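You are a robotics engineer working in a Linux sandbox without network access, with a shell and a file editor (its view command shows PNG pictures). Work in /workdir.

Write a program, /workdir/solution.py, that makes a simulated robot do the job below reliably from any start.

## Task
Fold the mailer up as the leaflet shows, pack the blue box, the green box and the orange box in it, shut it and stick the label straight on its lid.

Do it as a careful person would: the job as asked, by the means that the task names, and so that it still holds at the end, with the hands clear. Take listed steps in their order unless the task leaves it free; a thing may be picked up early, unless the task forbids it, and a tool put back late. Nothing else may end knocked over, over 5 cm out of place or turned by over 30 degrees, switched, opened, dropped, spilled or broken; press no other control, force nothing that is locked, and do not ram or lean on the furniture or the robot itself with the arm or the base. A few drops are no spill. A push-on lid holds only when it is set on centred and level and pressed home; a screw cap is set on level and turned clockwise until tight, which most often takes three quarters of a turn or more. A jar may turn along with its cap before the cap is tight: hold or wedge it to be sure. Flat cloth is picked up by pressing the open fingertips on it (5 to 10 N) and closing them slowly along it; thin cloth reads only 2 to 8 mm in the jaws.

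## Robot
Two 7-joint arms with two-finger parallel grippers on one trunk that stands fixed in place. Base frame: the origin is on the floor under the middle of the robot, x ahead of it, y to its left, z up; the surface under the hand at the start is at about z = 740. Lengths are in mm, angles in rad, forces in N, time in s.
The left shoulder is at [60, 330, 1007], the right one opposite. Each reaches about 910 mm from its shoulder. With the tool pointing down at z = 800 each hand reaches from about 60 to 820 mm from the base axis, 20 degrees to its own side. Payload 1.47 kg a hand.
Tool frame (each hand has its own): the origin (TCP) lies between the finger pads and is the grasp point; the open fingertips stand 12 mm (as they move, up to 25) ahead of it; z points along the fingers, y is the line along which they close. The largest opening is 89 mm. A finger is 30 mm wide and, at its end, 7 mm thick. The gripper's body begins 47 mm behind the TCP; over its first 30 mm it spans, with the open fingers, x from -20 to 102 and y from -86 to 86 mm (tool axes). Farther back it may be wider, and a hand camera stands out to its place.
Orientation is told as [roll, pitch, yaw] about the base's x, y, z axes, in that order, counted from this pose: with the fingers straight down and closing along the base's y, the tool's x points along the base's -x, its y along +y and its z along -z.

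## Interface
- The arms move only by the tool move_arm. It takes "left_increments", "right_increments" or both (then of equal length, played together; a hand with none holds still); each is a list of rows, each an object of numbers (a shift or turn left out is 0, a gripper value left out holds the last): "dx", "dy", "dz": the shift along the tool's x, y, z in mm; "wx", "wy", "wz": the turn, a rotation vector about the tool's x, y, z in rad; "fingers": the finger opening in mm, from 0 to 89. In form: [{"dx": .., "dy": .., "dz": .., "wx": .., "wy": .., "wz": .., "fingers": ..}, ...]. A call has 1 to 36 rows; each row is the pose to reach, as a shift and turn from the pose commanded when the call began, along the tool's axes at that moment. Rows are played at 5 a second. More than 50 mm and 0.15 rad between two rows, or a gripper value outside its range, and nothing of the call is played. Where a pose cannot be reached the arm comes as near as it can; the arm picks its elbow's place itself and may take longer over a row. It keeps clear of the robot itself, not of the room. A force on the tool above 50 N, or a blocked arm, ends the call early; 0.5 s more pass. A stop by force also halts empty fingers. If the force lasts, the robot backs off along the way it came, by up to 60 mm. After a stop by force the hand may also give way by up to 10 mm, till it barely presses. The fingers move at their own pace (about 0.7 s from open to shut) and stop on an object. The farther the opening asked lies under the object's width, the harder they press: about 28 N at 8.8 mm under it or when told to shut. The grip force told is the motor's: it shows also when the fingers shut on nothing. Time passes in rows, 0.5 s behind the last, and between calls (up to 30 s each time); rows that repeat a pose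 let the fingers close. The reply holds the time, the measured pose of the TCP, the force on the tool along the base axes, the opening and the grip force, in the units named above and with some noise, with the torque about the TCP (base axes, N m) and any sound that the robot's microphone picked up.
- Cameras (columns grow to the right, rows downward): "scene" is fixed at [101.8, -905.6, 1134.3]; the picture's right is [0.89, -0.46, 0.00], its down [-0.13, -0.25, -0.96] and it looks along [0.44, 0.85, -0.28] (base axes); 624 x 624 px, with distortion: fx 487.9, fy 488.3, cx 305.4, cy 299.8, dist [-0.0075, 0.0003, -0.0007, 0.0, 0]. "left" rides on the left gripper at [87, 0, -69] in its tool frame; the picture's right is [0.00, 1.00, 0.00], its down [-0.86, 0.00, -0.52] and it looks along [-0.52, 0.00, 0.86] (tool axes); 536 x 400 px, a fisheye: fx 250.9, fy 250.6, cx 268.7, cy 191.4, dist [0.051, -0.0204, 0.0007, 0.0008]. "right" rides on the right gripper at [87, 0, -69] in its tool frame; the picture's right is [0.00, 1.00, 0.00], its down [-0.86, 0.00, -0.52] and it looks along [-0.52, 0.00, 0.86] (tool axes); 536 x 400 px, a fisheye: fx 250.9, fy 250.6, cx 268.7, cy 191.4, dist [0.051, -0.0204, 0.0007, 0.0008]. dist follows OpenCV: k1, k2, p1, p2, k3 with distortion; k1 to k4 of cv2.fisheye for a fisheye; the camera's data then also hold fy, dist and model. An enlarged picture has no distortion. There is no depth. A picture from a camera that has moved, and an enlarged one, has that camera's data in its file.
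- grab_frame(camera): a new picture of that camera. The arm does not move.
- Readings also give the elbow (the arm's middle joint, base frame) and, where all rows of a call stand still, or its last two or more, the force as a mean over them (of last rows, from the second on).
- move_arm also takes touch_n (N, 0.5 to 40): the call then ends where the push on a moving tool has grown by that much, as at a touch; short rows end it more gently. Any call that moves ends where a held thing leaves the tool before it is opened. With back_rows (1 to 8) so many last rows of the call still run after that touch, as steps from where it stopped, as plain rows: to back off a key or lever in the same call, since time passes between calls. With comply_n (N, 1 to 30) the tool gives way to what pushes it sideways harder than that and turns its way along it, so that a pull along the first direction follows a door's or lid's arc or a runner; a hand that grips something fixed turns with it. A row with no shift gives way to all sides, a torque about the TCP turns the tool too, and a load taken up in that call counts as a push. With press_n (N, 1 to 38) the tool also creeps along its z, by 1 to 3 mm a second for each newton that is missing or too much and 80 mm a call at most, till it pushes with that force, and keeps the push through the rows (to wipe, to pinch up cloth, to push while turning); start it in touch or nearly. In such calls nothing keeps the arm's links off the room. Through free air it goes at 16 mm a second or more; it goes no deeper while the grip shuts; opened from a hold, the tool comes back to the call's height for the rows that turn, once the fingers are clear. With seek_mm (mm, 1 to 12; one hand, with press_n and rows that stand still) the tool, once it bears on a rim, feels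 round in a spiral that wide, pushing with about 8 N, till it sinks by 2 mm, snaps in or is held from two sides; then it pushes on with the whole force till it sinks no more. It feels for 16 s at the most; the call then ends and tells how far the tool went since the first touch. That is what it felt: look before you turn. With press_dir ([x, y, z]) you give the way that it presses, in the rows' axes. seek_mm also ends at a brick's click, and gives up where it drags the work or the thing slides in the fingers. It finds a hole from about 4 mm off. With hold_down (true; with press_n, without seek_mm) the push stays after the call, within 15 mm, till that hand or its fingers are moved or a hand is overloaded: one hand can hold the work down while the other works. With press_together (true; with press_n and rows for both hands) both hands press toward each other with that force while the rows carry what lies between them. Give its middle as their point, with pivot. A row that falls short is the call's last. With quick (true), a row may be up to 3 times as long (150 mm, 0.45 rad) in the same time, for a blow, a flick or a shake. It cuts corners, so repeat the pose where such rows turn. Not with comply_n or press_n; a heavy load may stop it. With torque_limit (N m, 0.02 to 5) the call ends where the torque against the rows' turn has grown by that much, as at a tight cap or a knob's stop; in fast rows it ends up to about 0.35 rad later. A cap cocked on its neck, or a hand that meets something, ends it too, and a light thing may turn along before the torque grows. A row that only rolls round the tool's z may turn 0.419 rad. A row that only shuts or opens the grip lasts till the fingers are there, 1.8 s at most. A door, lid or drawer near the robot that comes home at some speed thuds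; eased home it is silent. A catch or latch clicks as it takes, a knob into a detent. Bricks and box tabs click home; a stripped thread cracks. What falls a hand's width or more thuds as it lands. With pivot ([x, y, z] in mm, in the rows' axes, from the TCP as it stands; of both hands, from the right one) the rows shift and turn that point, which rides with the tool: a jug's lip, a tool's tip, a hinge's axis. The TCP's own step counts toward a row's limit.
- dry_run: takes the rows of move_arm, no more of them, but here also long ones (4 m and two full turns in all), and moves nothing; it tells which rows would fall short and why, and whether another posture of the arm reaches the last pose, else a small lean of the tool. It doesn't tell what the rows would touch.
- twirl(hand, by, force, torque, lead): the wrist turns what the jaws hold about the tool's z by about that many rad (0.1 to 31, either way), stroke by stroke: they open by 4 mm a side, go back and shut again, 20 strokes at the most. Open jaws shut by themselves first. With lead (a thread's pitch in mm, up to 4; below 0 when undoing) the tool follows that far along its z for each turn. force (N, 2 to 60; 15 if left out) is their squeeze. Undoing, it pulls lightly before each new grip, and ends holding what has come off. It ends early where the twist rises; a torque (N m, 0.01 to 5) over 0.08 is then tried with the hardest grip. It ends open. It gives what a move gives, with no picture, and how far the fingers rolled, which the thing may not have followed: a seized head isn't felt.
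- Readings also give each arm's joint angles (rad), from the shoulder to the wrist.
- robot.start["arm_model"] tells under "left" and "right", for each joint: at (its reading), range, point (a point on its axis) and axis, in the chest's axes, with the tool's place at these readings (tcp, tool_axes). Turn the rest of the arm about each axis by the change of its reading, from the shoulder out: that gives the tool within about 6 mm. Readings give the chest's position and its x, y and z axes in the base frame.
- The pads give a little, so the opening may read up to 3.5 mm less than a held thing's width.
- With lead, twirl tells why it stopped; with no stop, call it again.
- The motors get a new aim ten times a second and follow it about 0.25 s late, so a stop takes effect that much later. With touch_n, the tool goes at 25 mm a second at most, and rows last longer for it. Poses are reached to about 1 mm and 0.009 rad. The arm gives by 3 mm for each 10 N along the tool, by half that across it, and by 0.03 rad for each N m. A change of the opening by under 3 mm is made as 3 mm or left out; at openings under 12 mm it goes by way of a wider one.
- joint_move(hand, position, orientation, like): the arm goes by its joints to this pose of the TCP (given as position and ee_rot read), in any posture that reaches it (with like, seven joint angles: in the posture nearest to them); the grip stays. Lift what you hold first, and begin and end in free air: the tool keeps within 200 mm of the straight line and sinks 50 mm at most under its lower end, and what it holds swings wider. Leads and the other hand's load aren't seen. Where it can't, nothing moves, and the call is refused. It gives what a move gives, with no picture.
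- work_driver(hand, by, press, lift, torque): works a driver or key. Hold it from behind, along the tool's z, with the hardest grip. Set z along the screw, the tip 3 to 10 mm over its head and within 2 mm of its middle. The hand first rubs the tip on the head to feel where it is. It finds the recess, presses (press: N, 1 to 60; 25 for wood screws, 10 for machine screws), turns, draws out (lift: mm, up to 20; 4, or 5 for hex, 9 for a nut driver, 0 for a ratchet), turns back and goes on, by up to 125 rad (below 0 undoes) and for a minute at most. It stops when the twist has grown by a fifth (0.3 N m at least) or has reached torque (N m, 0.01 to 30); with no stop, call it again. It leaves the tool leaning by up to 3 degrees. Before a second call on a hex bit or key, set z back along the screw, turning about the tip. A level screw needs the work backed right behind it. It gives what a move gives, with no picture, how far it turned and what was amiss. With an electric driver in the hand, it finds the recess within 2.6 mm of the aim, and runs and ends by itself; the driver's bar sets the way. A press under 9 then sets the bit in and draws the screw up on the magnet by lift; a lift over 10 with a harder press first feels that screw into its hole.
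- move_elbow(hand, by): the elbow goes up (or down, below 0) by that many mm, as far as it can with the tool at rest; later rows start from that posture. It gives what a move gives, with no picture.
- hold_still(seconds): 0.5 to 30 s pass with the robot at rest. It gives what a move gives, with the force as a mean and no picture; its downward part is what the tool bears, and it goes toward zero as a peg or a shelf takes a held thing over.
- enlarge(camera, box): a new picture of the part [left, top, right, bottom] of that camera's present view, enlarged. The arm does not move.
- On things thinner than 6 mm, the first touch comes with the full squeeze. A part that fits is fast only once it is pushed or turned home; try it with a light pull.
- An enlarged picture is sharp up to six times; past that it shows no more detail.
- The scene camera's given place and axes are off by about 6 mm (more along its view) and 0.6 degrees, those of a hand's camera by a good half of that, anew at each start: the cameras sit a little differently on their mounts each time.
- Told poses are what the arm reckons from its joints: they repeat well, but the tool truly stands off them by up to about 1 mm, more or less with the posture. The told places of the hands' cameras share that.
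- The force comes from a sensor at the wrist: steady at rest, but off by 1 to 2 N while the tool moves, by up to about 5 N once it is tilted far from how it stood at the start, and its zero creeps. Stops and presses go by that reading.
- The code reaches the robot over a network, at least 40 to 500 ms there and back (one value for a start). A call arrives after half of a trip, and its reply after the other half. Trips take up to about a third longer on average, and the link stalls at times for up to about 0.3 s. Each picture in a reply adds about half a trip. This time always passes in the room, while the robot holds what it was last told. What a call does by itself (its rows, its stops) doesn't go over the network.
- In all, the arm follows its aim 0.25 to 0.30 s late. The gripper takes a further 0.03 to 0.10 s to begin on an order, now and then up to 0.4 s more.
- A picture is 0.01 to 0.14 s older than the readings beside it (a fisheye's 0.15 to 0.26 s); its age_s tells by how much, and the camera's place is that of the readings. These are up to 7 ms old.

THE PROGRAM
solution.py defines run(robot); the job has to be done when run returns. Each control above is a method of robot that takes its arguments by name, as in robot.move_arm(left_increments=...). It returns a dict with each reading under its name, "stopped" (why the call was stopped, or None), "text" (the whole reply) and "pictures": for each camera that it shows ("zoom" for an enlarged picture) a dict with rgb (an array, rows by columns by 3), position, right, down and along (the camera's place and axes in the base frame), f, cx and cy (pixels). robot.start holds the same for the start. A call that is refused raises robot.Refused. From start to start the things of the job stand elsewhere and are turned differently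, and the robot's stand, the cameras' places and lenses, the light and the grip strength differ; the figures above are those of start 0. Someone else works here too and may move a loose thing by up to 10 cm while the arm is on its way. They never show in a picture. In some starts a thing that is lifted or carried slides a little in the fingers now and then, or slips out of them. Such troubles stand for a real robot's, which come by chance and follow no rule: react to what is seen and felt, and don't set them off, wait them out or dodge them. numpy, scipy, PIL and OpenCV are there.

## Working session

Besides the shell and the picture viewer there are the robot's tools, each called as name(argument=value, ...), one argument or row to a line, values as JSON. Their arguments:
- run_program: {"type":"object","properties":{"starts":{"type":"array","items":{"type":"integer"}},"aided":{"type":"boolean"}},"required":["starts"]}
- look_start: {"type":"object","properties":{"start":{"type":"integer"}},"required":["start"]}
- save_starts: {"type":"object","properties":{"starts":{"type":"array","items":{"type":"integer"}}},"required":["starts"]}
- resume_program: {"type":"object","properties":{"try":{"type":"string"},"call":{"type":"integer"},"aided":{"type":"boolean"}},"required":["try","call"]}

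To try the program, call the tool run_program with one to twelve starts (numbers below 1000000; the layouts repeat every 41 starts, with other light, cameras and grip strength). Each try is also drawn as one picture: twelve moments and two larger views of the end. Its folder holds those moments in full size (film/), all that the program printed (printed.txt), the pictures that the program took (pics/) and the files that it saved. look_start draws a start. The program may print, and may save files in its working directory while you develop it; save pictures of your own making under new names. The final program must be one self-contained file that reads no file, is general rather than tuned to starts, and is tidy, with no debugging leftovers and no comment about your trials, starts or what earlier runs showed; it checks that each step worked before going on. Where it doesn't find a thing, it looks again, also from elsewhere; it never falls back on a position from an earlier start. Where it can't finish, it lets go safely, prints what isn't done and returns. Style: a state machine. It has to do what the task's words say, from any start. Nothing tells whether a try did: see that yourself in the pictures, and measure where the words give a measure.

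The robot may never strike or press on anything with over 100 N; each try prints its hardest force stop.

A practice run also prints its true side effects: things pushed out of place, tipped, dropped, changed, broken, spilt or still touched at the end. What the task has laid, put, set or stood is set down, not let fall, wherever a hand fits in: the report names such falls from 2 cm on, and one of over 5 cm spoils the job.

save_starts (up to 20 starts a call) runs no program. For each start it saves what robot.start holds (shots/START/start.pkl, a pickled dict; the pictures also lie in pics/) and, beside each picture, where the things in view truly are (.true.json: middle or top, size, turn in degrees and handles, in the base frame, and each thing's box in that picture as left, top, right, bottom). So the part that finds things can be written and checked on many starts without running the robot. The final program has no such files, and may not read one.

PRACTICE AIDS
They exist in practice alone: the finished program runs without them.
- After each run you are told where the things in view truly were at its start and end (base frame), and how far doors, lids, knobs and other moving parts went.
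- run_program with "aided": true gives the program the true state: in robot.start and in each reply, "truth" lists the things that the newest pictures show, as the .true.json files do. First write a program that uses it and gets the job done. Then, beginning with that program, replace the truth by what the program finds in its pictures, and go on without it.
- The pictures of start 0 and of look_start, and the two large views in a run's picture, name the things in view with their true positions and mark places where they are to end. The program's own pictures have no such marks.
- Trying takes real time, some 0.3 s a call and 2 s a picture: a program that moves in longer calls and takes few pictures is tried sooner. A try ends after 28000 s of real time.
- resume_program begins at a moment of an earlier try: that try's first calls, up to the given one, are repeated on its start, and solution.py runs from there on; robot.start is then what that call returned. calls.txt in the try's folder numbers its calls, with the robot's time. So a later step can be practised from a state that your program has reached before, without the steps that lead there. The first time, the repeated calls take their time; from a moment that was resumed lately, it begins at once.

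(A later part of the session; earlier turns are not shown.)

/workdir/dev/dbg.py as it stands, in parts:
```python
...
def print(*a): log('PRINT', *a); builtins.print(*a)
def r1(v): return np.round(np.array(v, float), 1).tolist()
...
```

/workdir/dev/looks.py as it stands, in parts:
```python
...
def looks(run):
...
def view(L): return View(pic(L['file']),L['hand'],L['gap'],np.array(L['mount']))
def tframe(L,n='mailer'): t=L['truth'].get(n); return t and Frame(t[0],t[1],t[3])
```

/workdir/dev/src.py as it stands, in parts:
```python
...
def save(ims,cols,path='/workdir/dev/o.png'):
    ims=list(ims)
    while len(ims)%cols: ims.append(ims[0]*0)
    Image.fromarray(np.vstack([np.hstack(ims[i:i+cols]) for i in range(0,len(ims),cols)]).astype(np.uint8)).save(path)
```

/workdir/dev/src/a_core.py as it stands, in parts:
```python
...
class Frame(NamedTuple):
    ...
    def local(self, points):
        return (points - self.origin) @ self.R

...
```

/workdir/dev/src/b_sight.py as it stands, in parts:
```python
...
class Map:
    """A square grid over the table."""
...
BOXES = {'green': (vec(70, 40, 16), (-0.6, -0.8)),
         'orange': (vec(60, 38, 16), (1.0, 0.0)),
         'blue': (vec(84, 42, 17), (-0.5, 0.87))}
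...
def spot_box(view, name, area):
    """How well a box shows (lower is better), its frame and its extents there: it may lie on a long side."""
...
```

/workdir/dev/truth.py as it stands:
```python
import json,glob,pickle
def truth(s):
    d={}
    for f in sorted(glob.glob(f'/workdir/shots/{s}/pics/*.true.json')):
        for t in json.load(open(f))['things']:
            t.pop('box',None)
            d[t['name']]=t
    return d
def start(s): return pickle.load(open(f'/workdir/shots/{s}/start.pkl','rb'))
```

```bash
cd /workdir; grep -h END runs/068_start*/log.txt runs/066_start*/log.txt | cut -c1-200; grep -n "PRINT\|pack" runs/068_start19/log.txt | cut -c1-200; grep -n "carry\|approach\|let_go" runs/068_start19/trace.txt | tail -42 | cut -c1-230
```

```text
END t1394 #640 {'blue': [48, 4, 11, 91], 'green': [-49, 4, 11, -92], 'orange': [-2, 3, 11, 90], 'label': [418, -70, 153, -2]}
END t1387 #640 {'blue': [44, 0, 11, -91], 'green': [-45, 1, 11, -91], 'orange': [0, 2, 11, 91], 'label': [373, -8, 153, 28]}
END t1044 #512 {'blue': [-116, 3, 8, -90], 'green': [-323, 130, 8, 90], 'orange': [-254, 129, 8, 90], 'label': [395, -7, 60, -27]}
END t1376 #630 {'blue': [47, 2, 11, -87], 'green': [-48, 0, 11, 90], 'orange': [-2, 1, 11, 91], 'label': [476, -93, 153, 1]}
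END t1376 #614 {'blue': [-328, 97, 16, 156], 'green': [-271, 138, 8, -90], 'orange': [-271, 250, 8, 90], 'label': [282, 81, 60, -18]}
END t1416 #659 {'blue': [50, 2, 11, 92], 'green': [-49, 1, 11, -90], 'orange': [-2, 2, 11, 89], 'label': [278, 9, 152, 0]}
END t1442 #668 {'blue': [51, 1, 11, 90], 'green': [-52, 2, 11, -91], 'orange': [-1, 3, 11, 90], 'label': [497, -38, 153, -9]}
END t1049 #546 {'blue': [-103, 3, 21, 90], 'green': [-391, -129, 8, 93], 'orange': [-386, 93, 8, 91], 'label': [354, 98, 60, -10]}
END t1028 #508 {'blue': [-404, 252, 8, 13], 'green': [-407, 400, 8, 60], 'orange': [-289, 468, 8, 60], 'label': [250, -143, 60, -43]}
END t1351 #605 {'blue': [51, 1, 11, -89], 'green': [-51, 2, 11, 90], 'orange': [0, 1, 11, 89], 'label': [289, 118, 153, -40]}
END t1296 #634 {'blue': [50, 4, 11, -89], 'green': [-53, 3, 11, 91], 'orange': [-2, 3, 11, 90], 'label': [469, 8, 152, 2]}
END t1289 #644 {'blue': [46, 2, 11, 90], 'green': [-46, 1, 11, 90], 'orange': [-1, 3, 11, -90], 'label': [306, -39, 152, -32]}
END t1370 #631 {'blue': [46, 3, 11, -89], 'green': [-46, 4, 11, -90], 'orange': [-1, 2, 11, 90], 'label': [21, -1, 72, -1]}
END t1145 #554 {'blue': [-287, 185, 8, -89], 'green': [-217, 184, 8, 91], 'orange': [-219, 295, 8, 91], 'label': [525, 46, 60, 21]}
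END t1284 #612 {'blue': [51, -2, 11, 91], 'green': [-52, 0, 11, 90], 'orange': [-1, -2, 11, 89], 'label': [20, 2, 72, -1]}
END t1436 #624 {'blue': [45, 2, 11, 92], 'green': [-46, 0, 11, -91], 'orange': [-2, 1, 11, -90], 'label': [20, -1, 72, -1]}
END t1300 #625 {'blue': [49, 2, 11, 93], 'green': [-47, 3, 11, 88], 'orange': [-1, 0, 11, -91], 'label': [19, -1, 72, -1]}
END t1594 #706 {'blue': [51, 0, 11, -89], 'green': [-54, 0, 11, 89], 'orange': [-1, 0, 11, -91], 'label': [19, 11, 102, -2]}
END t1362 #659 {'blue': [52, -1, 11, 90], 'green': [-52, 1, 11, 90], 'orange': [-1, 0, 11, -90], 'label': [19, 0, 72, -1]}
END t1678 #660 {'blue': [45, 2, 11, 92], 'green': [-47, 1, 11, 90], 'orange': [-1, 2, 11, -89], 'label': [19, -1, 72, -1]}
END t1306 #615 {'blue': [49, 2, 11, 93], 'green': [-50, 1, 11, -92], 'orange': [-2, 2, 11, 88], 'label': [20, -1, 72, -1]}
END t1415 #644 {'blue': [50, 3, 11, -88], 'green': [-49, 1, 11, 88], 'orange': [0, 2, 11, -92], 'label': [21, 1, 72, -2]}
END t1742 #786 {'blue': [48, 1, 11, -89], 'green': [-48, 2, 11, 87], 'orange': [-1, 1, 11, 90], 'label': [-7, 128, 0, 69]}
END t1233 #546 {'blue': [-207, 309, 8, 90], 'green': [-259, 188, 8, -90], 'orange': [-188, 209, 8, 90], 'label': [521, 190, 60, -35]}
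19:pack the boxes #415-440 t905 F1 bw=89 fw=89 rbe=90 rfe=90 riw=97 row=90 rwt=83 tf=6 [459, 30, -90]
20:PRINT Trying to pack the boxes: the blue box has slipped from the fingers.
22:pack the boxes #444-479 t975 F2 fw=89 lbe=90 rfe=90 riw=97 row=90 rwt=83 tf=6 [457, -183, -60]
23:PRINT Trying to pack the boxes: the blue box has met the rim.
26:pack the boxes #484-493 t1000 F1 fw=89 lbe=90 lfe=90 liw=90 low=90 lwt=89 tf=6 [457, -183, -60]
27:PRINT Trying to pack the boxes: the arm cannot reach.
30:pack the boxes #495-504 t1023 F1 fw=89 lbe=90 lfe=90 liw=90 low=90 lwt=89 tf=6 [457, -183, -60]
31:PRINT Trying to pack the boxes: the arm cannot reach.
32:PRINT Not done: pack the boxes, fold in the tuck flap, fold in the right wing, fold in the left wing, shut the lid, take the label, stick the label on, inspect the label.
436:#428 t885 m approach:1327 l* p[-268.4, 146.1, 134.5] F[0, 0, 0] g88.5/0 r p[479.6, -121.3, 340.1] F[0, 0, 0] g88.9/0
439:#431 t888 m approach:1330 l* p[-271.5, 144.8, 71.3] F[0, 0, 0] g88.5/0 r p[479.6, -121.5, 340.2] F[0, 0, 1] g88.9/0
442:#434 t890 m carry:1350 l* p[-271.2, 144.4, 56.4] F[0, 0, 0] g57.8/0 r p[479.6, -121.3, 340.1] F[0, 0, 0] g88.9/0
443:#435 t892 m carry:1351 l* p[-271.4, 145.2, 31.4] F[0, 0, 0] g57.8/0 r p[479.6, -121.3, 340.1] F[0, 0, 0] g88.9/0
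444:#436 t893 m carry:1351 l* p[-271.2, 145.1, 31.4] F[0, 0, 0] g41.4/10 r p[479.6, -121.3, 340.1] F[0, 0, 1] g88.9/0
445:#437 t894 m carry:1356 l* p[-271.2, 145.1, 61.6] F[0, 0, -1] g41.4/10 r p[479.5, -121.2, 340.1] F[0, 0, 1] g88.9/0
446:#438 t900 m carry:1356 l* p[-239.7, 19.1, 121.0] F[1, 1, 0] g38.4/0 r p[479.6, -121.2, 340.1] F[0, 0, 1] g88.9/0 stopped in row 28 (left hand): the held thing left the tool; the commanded pose is now the measured one
447:#439 t905 m carry:1356 l* p[36.5, -3.4, 131.4] F[1, 0, -1] g38.4/0 r* p[479.7, -121.3, 340.2] F[0, 0, 0] g88.9/0
450:#441 t906 m let_go:1262 l p[36.4, -3.4, 131.4] F[1, 0, 0] g38.4/0 r* p[479.6, -121.3, 340.1] F[0, 0, 0] g88.9/0
453:#444 t910 m let_go:1262 l* p[24.6, -11.6, 319.4] F[1, 0, -1] g58.5/0 r p[479.6, -121.3, 340.1] F[0, 0, 1] g88.9/0
462:#454 t928 m approach:1327 l* p[-3.0, -9.8, 319.1] F[0, 0, 0] g88.9/0 r p[479.4, -121.4, 340.2] F[0, 0, 0] g88.9/0
463:#455 t932 j approach:1327 l* p[-270.6, 135.4, 320.3] F[2, 0, 0] g88.9/0 r p[479.3, -121.5, 340.3] F[0, 0, 0] g88.9/0 [-1.3, 0.6, 1.7, 1.8, -0.7, 1.3, -2.6]
464:#456 t933 m approach:1327 l* p[-270.0, 136.2, 134.7] F[1, 0, 0] g88.9/0 r p[479.4, -121.6, 340.3] F[0, 0, 0] g88.9/0
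472:#463 t941 m approach:1327 l* p[-272.0, 105.7, 319.5] F[0, 0, -1] g88.9/0 r p[479.2, -121.4, 340.3] F[0, 0, 0] g88.9/0
473:#464 t944 j approach:1327 l* p[-257.5, 17.4, 319.9] F[1, 1, 0] g88.9/0 r p[479.3, -121.5, 340.2] F[0, 0, 1] g88.9/0 [-1.1, -0.2, 1.2, 1.8, 0.0, 1.5, -0.8]
474:#465 t946 m approach:1327 l* p[-258.7, 17.7, 134.7] F[0, 0, 0] g88.9/0 r p[479.3, -121.6, 340.2] F[0, 0, 1] g88.9/0
477:#468 t949 m approach:1330 l* p[-260.0, 15.8, 72.4] F[1, 0, 0] g88.9/0 r p[479.4, -121.5, 340.2] F[0, 0, 1] g88.9/0
480:#471 t951 m carry:1350 l* p[-260.1, 15.8, 56.6] F[0, 0, 0] g58.1/0 r p[479.4, -121.6, 340.3] F[0, 0, 0] g88.9/0
481:#472 t953 m carry:1351 l* p[-260.7, 15.9, 32.0] F[0, 0, 0] g58.1/0 r p[479.4, -121.5, 340.3] F[0, 0, 1] g88.9/0
482:#473 t954 m carry:1351 l* p[-260.5, 15.9, 32.3] F[1, 0, 0] g41.4/10 r p[479.4, -121.5, 340.2] F[0, 0, 0] g88.9/0
483:#474 t955 m carry:1356 l* p[-260.4, 15.8, 61.8] F[0, 0, -1] g41.4/10 r p[479.3, -121.5, 340.3] F[0, 0, 1] g88.9/0
484:#475 t963 m carry:1356 l* p[36.5, -3.1, 131.5] F[0, 0, -1] g41.4/10 r p[479.6, -121.7, 340.3] F[0, 0, 1] g88.9/0
485:#476 t966 m carry:1358 l* p[36.9, -2.9, 85.6] F[0, 0, -1] g41.4/10 r p[479.4, -121.6, 340.3] F[0, 0, 0] g88.9/0 stopped in row 12 (left hand): the force on the tool changed by as much as was asked; the commanded pose now lies 
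486:#477 t974 m carry:1359 l* p[-258.6, 16.4, 63.1] F[1, 0, -1] g41.4/11 r p[479.4, -121.6, 340.3] F[0, 0, 1] g88.9/0
487:#478 t975 m carry:1359 l* p[-259.9, 16.9, 60.1] F[0, 0, -1] g41.4/10 r p[479.3, -121.5, 340.2] F[0, 0, 1] g88.9/0
490:#480 t976 m let_go:1262 l p[-259.8, 16.8, 60.2] F[0, 0, -1] g41.4/10 r* p[479.4, -121.5, 340.2] F[0, 0, 0] g88.9/0
491:#481 t978 m let_go:1257 l* p[-260.4, 16.2, 31.8] F[1, 0, 1] g41.4/10 r p[479.4, -121.6, 340.3] F[0, 0, 0] g88.9/0 stopped in row 8 (left hand): the force on the tool changed by as much as was asked; the commanded pose now lies
494:#484 t983 m let_go:1262 l* p[-254.8, 22.1, 320.0] F[0, 0, 0] g61.2/0 r p[479.3, -121.4, 340.2] F[0, 0, 1] g88.9/0
501:#491 t999 m look:1128 l* p[-56.6, -19.0, 297.7] F[0, 0, -1] g88.9/0 r p[172.3, -235.4, 340.2] F[0, 0, 0] g88.9/0 left hand out of reach, approached as far as the arm can: row 3 (row 3: the arm is stretched; short by 13.0 mm an
502:##   NOTE #491 move_arm look:1128 ['left hand out of reach, approached as far as the arm can: row 3 (row 3: the arm is stretched; short by 13.0 mm and 0.0 rad)']
503:#492 t1000 m look:1128 l* p[-56.9, -18.9, 298.1] F[0, 0, 0] g88.9/0 r p[172.2, -235.5, 340.3] F[0, 0, 0] g88.9/0 left hand out of reach, approached as far as the arm can: row 1 (row 1: the arm is stretched; short by 25.0 mm an
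504:##   NOTE #492 move_arm look:1128 ['left hand out of reach, approached as far as the arm can: row 1 (row 1: the arm is stretched; short by 25.0 mm and 0.0 rad)']
507:#494 t1001 m let_go:1262 l p[-56.9, -18.9, 298.1] F[0, 0, 0] g88.9/0 r* p[172.2, -235.5, 340.2] F[0, 0, 1] g88.9/0
508:#495 t1003 m let_go:1262 l* p[-91.0, -26.8, 318.5] F[0, 0, 0] g88.9/0 r p[172.2, -235.5, 340.2] F[0, 0, 0] g88.9/0
515:#502 t1022 m look:1128 l* p[-58.3, -17.9, 300.0] F[1, 0, 0] g88.9/0 r p[173.5, -233.8, 340.2] F[0, 0, 0] g88.9/0 left hand out of reach, approached as far as the arm can: row 3 (row 3: the arm is stretched; short by 14.0 mm an
516:##   NOTE #502 move_arm look:1128 ['left hand out of reach, approached as far as the arm can: row 3 (row 3: the arm is stretched; short by 14.0 mm and 0.0 rad)']
517:#503 t1023 m look:1128 l* p[-58.3, -18.1, 299.6] F[0, 0, 0] g88.9/0 r p[173.5, -233.8, 340.2] F[0, 0, 1] g88.9/0 left hand out of reach, approached as far as the arm can: row 1 (row 1: the arm is stretched; short by 26.0 mm an
518:##   NOTE #503 move_arm look:1128 ['left hand out of reach, approached as far as the arm can: row 1 (row 1: the arm is stretched; short by 26.0 mm and 0.0 rad)']
521:#505 t1024 m let_go:1262 l p[-58.2, -18.2, 299.8] F[0, 0, 0] g88.9/0 r* p[173.5, -233.8, 340.2] F[0, 0, 1] g88.9/0
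522:#506 t1026 m let_go:1262 l* p[-91.1, -26.3, 318.7] F[0, 0, 0] g88.9/0 r p[173.4, -233.9, 340.2] F[0, 0, 0] g88.9/0
523:#507 t1027 m let_go:1262 l p[-91.2, -26.3, 318.8] F[0, 0, 0] g88.9/0 r* p[173.5, -233.8, 340.2] F[0, 0, 0] g88.9/0
524:#508 t1028 m let_go:1262 l* p[-91.2, -26.4, 320.1] F[0, 0, 0] g88.9/0 r p[173.5, -233.8, 340.2] F[0, 0, 0] g88.9/0
```

```bash
cd /workdir; sed -n 447,500p runs/068_start19/trace.txt | grep "##" | cut -c1-200; ls runs/068_start19/pics | tail -22 | tr '\n' ' '; cat dev/mont.py; ls runs/068_start19/film
```

```text
## pack the boxes #415-440 t905 F1 bw=89 fw=89 rbe=90 rfe=90 riw=97 row=90 rwt=83 tf=6 [459, 30, -90]
## PRINT Trying to pack the boxes: the blue box has slipped from the fingers.
## look #448 True 0.74 269 err [-0.4, 0.7, 0.2]  fw=89 lbe=90 lfe=90 liw=90 low=90 lwt=89 tf=6
## box #458 blue False False cam z184 [471, 292, -47]
##   box #458 blue False False cam z184
## box #462 blue True [0.9, 1.4, -0.7] cam z367 [471, 292, -47]
## box #467 blue True [-0.6, 1.2, -0.1] cam z184 [471, 292, -47]
## box #470 blue True [-0.9, 1.4, -0.2] cam z122 [471, 292, -47]
## pack the boxes #444-479 t975 F2 fw=89 lbe=90 rfe=90 riw=97 row=90 rwt=83 tf=6 [457, -183, -60]
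## PRINT Trying to pack the boxes: the blue box has met the rim.
## look #488 True 0.55 0 err [-0.4, 0.5, 0.1]  lbe=90 liw=90 low=90 lwt=89 rwt=83 tf=6
499_left.json 499_left.png 504_left.json 504_left.png 510_left.json 510_left.png 514_left.json 514_left.png 519_left.json 519_left.png 522_left.json 522_left.png 531_zoom.json 531_zoom.png 541_left.json 541_left.png 546_zoom.json 546_zoom.png 552_left.json 552_left.png 557_zoom.json 557_zoom.png import sys,glob
from PIL import Image, ImageDraw
def mont(files,out,cols=3,w=520):
    ims=[Image.open(f).convert('RGB') for f in files]
    h=max(int(i.size[1]*w/i.size[0]) for i in ims)
    M=Image.new('RGB',(w*min(cols,len(ims)),h*((len(ims)+cols-1)//cols)))
    for k,(i,f) in enumerate(zip(ims,files)):
        i=i.resize((w,int(i.size[1]*w/i.size[0])),Image.LANCZOS); ImageDraw.Draw(i).text((3,3),f.split('/')[-1][:-4],fill=(255,0,0)); M.paste(i,((k%cols)*w,(k//cols)*h))
    M.save(out)
if __name__=='__main__':
    # mont.py run pattern cols w [from:to]
    run=sorted(glob.glob('/workdir/runs/*'),key=lambda s:int(s.split('/')[-1].split('_')[0]))[-1] if sys.argv[1]=='-' else glob.glob(f'/workdir/runs/{sys.argv[1]}*')[0]
    fs=sorted(f for f in glob.glob(f'{run}/pics/*{sys.argv[2]}*.png') if '/000_' not in f)
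    if len(sys.argv)>5: fs=eval(f'fs[{sys.argv[5]}]') if ':' in sys.argv[5] else [fs[int(i)] for i in sys.argv[5].split(',')]
    print(run,len(fs)); mont(fs,'/workdir/dev/m.png',int(sys.argv[3]),int(sys.argv[4]))
00_0s.png
01_41s.png
02_77s.png
03_118s.png
04_175s.png
05_252s.png
06_319s.png
07_440s.png
08_610s.png
09_792s.png
10_883s.png
11_1028s.png
```

```bash
cd /workdir; python dev/mont.py 068_start19 "" 3 400 -7:-1; python - <<'E'
import json
for l in open('/workdir/runs/068_start19/looks.jsonl').readlines()[-8:]:
    d=json.loads(l); print(d['n'],d['by'][-2:],[round(x) for x in d['place']],d['truth'].get('mailer'))
E
```

```text
/workdir/runs/068_start19 6
448 ['look', 'view'] [412, 218, 376] [459.0, 30.0, 741.0, -90.0]
453 ['look', 'view'] [395, 44, 395] [459.0, 30.0, 741.0, -90.0]
458 ['approach', 'view'] [496, 300, 184] [459.0, 30.0, 741.0, -90.0]
462 ['look', 'view'] [500, 302, 367] [459.0, 30.0, 741.0, -90.0]
467 ['approach', 'view'] [543, 216, 184] [459.0, 30.0, 741.0, -90.0]
470 ['approach', 'view'] [542, 218, 122] [459.0, 30.0, 741.0, -90.0]
488 ['look', 'view'] [412, 218, 377] [457.0, -183.0, 741.0, -60.0]
499 ['look', 'view'] [406, 16, 376] [457.0, -183.0, 741.0, -60.0]
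```

View /workdir/dev/m.png

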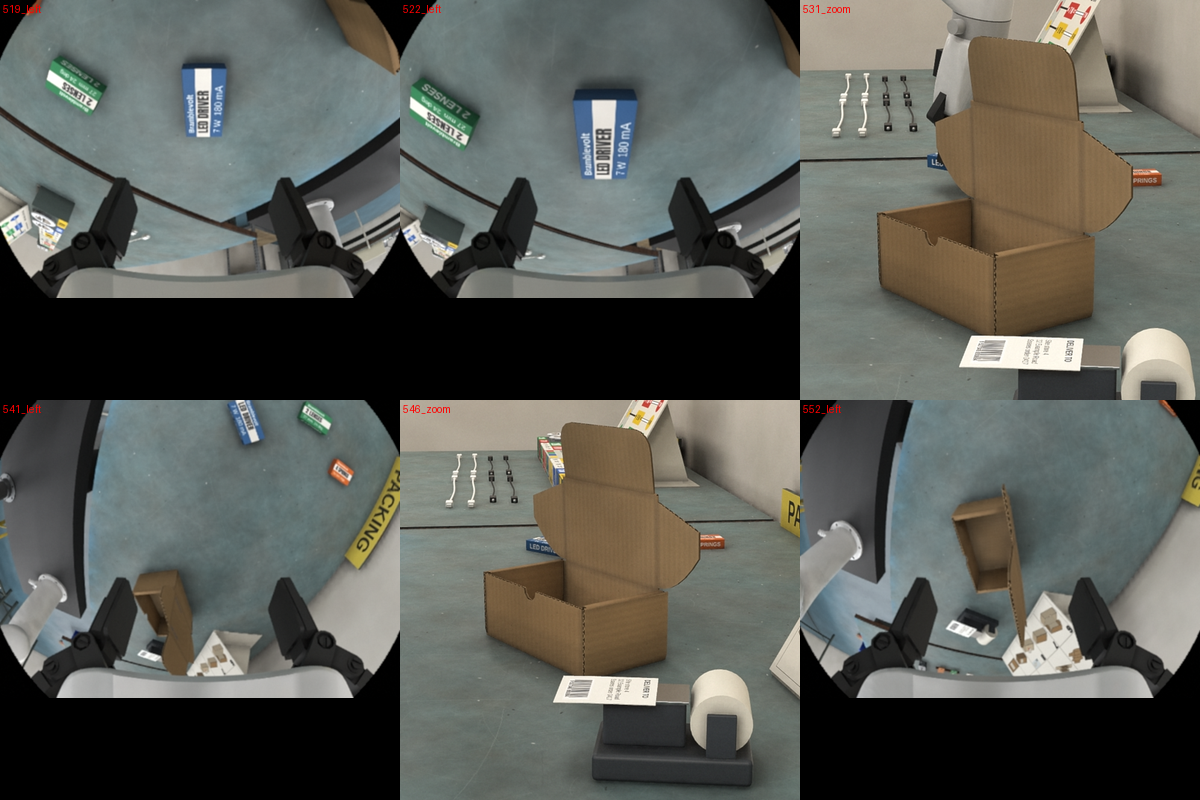

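```bash
cd /workdir; cat dev/looks.py dev/src.py; grep "## box\|PRINT" runs/068_start15/trace.txt | tail -32 | cut -c1-150; python - <<'E'
import json
for l in open('/workdir/runs/068_start15/looks.jsonl').readlines()[-26:-18]:
    d=json.loads(l); print(d['n'],d['by'][-2:],[round(x) for x in d['place']],d['truth'].get('blue box'),d['truth'].get('green box'))
E
```

```text
from src import *
import glob
def looks(run):
    d='/workdir/runs/'+run; P=[]
    for f in sorted(glob.glob(d+'/pics/*.png')):
        if f.endswith(('left.png','right.png')): P.append((np.array(json.load(open(f[:-4]+'.json'))['position'])-TABLE_Z*Z,f))
    out=[]; last=-1
    for l in open(d+'/looks.jsonl'):
        L=json.loads(l); c=[i for i,(p,f) in enumerate(P) if i>last and np.linalg.norm(p-L['place'])<0.02] or [i for i,(p,f) in enumerate(P) if np.linalg.norm(p-L['place'])<0.3]
        if not c: continue
        last=c[0]; L['file']=P[last][1]; out.append(L)
    return out
def view(L): return View(pic(L['file']),L['hand'],L['gap'],np.array(L['mount']))
def tframe(L,n='mailer'): t=L['truth'].get(n); return t and Frame(t[0],t[1],t[3])
import glob
def source(): return ''.join(open(f).read() for f in sorted(glob.glob('/workdir/dev/src/*.py')))
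exec(source())
import json, pickle, time
from PIL import Image
from truth import truth, start
def pic(path):
    c=json.load(open(path.replace('.png','.json'))); c['rgb']=np.array(Image.open(path).convert('RGB'))
    for k in ('position','right','down','along','dist'): c[k]=np.array(c[k])
    return c
def r1(v): return np.round(np.array(v,float),1).tolist()
def save(ims,cols,path='/workdir/dev/o.png'):
    ims=list(ims)
    while len(ims)%cols: ims.append(ims[0]*0)
    Image.fromarray(np.vstack([np.hstack(ims[i:i+cols]) for i in range(0,len(ims),cols)]).astype(np.uint8)).save(path)
## box #473 blue False False cam z186 [556, 357, 66]
## box #477 blue True [3.1, -1.1, 0.2] cam z368 [556, 357, 66]
## box #481 blue False False cam z185 [556, 357, 66]
## box #485 blue True [3.1, -1.8, 1.1] cam z367 [556, 357, 66]
## box #489 blue False False cam z186 [556, 357, 66]
## box #493 blue True [2.8, -1.9, 1.2] cam z368 [556, 357, 66]
## box #497 blue False False cam z184 [556, 357, 66]
## box #501 blue True [2.8, -2.0, 1.3] cam z367 [556, 357, 66]
## PRINT Trying to pack the boxes: the blue box does not stay in view.
## box #518 blue False False cam z184 [556, 357, 66]
## box #522 blue True [2.8, -1.8, 1.2] cam z367 [556, 357, 66]
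## box #526 blue False False cam z186 [556, 357, 66]
## box #530 blue True [2.8, -1.9, 1.3] cam z367 [556, 357, 66]
## box #534 blue False False cam z185 [556, 357, 66]
## box #538 blue True [2.8, -2.0, 1.2] cam z367 [556, 357, 66]
## box #542 blue False False cam z185 [556, 357, 66]
## box #546 blue True [2.8, -1.9, 1.3] cam z367 [556, 357, 66]
## box #550 blue False False cam z184 [556, 357, 66]
## box #555 blue True [2.8, -2.0, 1.3] cam z369 [556, 357, 66]
## PRINT Trying to pack the boxes: the blue box does not stay in view.
## box #572 blue False False cam z185 [556, 357, 66]
## box #576 blue True [2.3, -1.5, 0.8] cam z368 [556, 357, 66]
## box #580 blue False False cam z184 [556, 357, 66]
## box #584 blue True [2.5, -1.2, 1.4] cam z368 [556, 357, 66]
## box #588 blue False False cam z184 [556, 357, 66]
## box #592 blue True [2.8, -1.9, 1.3] cam z368 [556, 357, 66]
## box #596 blue False False cam z184 [556, 357, 66]
## box #601 blue True [2.9, -2.0, 1.3] cam z368 [556, 357, 66]
## box #605 blue False False cam z185 [556, 357, 66]
## box #609 blue True [2.8, -1.9, 1.4] cam z367 [556, 357, 66]
## PRINT Trying to pack the boxes: the blue box does not stay in view.
## PRINT Not done: pack the boxes, fold in the tuck flap, fold in the right wing, fold in the left wing, shut the lid, take the label, stick the label
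497 ['approach', 'view'] [518, 262, 184] [556.0, 357.0, 756.0, 66.0] [597.0, 300.0, 748.0, -180.0]
501 ['look', 'view'] [460, 359, 367] [556.0, 357.0, 756.0, 66.0] [597.0, 300.0, 748.0, -180.0]
508 ['look', 'view'] [411, 218, 378] [556.0, 357.0, 756.0, 66.0] [597.0, 300.0, 748.0, -180.0]
513 ['look', 'view'] [395, 42, 395] [556.0, 357.0, 756.0, 66.0] [597.0, 300.0, 748.0, -180.0]
518 ['approach', 'view'] [520, 263, 184] [556.0, 357.0, 756.0, 66.0] [597.0, 300.0, 748.0, -180.0]
522 ['look', 'view'] [460, 359, 367] [556.0, 357.0, 756.0, 66.0] [597.0, 300.0, 748.0, -180.0]
526 ['approach', 'view'] [518, 263, 186] [556.0, 357.0, 756.0, 66.0] [597.0, 300.0, 748.0, -180.0]
530 ['look', 'view'] [460, 359, 367] [556.0, 357.0, 756.0, 66.0] [597.0, 300.0, 748.0, -180.0]
```

```bash
cd /workdir/dev; python - <<'E'
from looks import *
Ls=[L for L in looks('068_start15') if L['n'] in (497,501)]
ims=[]
for L in Ls:
    v=view(L); t=tframe(L,'blue box'); x,y,_=t
    e,f,ex=spot_box(v,'blue',Map(x-170,x+170,y-170,y+170,1.5)); print(L['n'],e,f,ex,t)
    ims.append(np.array(Image.open(L['file']).convert('RGB')))
save(ims,2)
# error statistics of all hover views
import glob
E=[]
for r in sorted(glob.glob('/workdir/runs/068_start*'))[:6]:
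    for L in looks(r.split('/')[-1]):
        if L['by'][-2]=='approach':
            v=view(L)
            for n in BOXES:
                t=tframe(L,n+' box')
                if t and np.hypot(t.x-L['place'][0],t.y-L['place'][1])<120:
                    x,y,_=t; e,f,ex=spot_box(v,n,Map(x-170,x+170,y-170,y+170,1.5)); E.append((round(e,1),n[0],round(L['place'][2]),f and r1(t.local(f.origin)[:2])))
print(sorted(E,key=lambda e:-e[0])[:30], len(E))
E
```

```text
497 2.875945964292912 Frame(x=np.float64(559.8805737321757), y=np.float64(364.02302209715), yaw=np.float64(65.90269574991095)) [84. 42. 17.] Frame(x=556.0, y=357.0, yaw=66.0)
501 0.826195087865348 Frame(x=np.float64(558.5049176567853), y=np.float64(358.68133456760296), yaw=np.float64(67.0022894232235)) [84. 42. 17.] Frame(x=556.0, y=357.0, yaw=66.0)
[(inf, 'o', 185, None), (inf, 'o', 121, None), (inf, 'o', 185, None), (inf, 'o', 185, None), (inf, 'o', 121, None), (np.float64(7.0), 'g', 121, [-5.6, -18.7]), (np.float64(6.7), 'o', 121, [18.3, 1.5]), (np.float64(6.6), 'g', 185, [0.6, -18.1]), (np.float64(6.5), 'o', 121, [12.5, 2.9]), (np.float64(6.4), 'o', 121, [17.7, 2.2]), (np.float64(6.3), 'o', 121, [9.1, 0.5]), (np.float64(6.3), 'o', 185, [17.4, 1.5]), (np.float64(6.2), 'o', 121, [13.4, 2.1]), (np.float64(6.2), 'o', 184, [13.1, 3.0]), (np.float64(6.0), 'o', 185, [12.8, 0.1]), (np.float64(5.9), 'o', 184, [16.2, 2.4]), (np.float64(5.8), 'o', 185, [13.9, 2.2]), (np.float64(5.2), 'o', 120, [17.2, -0.4]), (np.float64(5.1), 'o', 184, [16.0, -0.6]), (np.float64(4.8), 'g', 185, [-3.5, -17.9]), (np.float64(4.7), 'g', 121, [12.9, 2.7]), (np.float64(4.6), 'g', 184, [12.8, 3.0]), (np.float64(4.5), 'g', 185, [-11.8, -3.6]), (np.float64(3.7), 'g', 121, [-9.1, -4.8]), (np.float64(3.2), 'b', 185, [2.1, 3.0]), (np.float64(3.0), 'b',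 186, [8.2, -0.7]), (np.float64(3.0), 'b', 184, [7.8, -1.1]), (np.float64(2.9), 'b', 185, [7.4, -0.7]), (np.float64(2.9), 'b', 186, [8.0, -0.7]), (np.float64(2.9), 'b', 184, [8.0, -0.7])] 126
```

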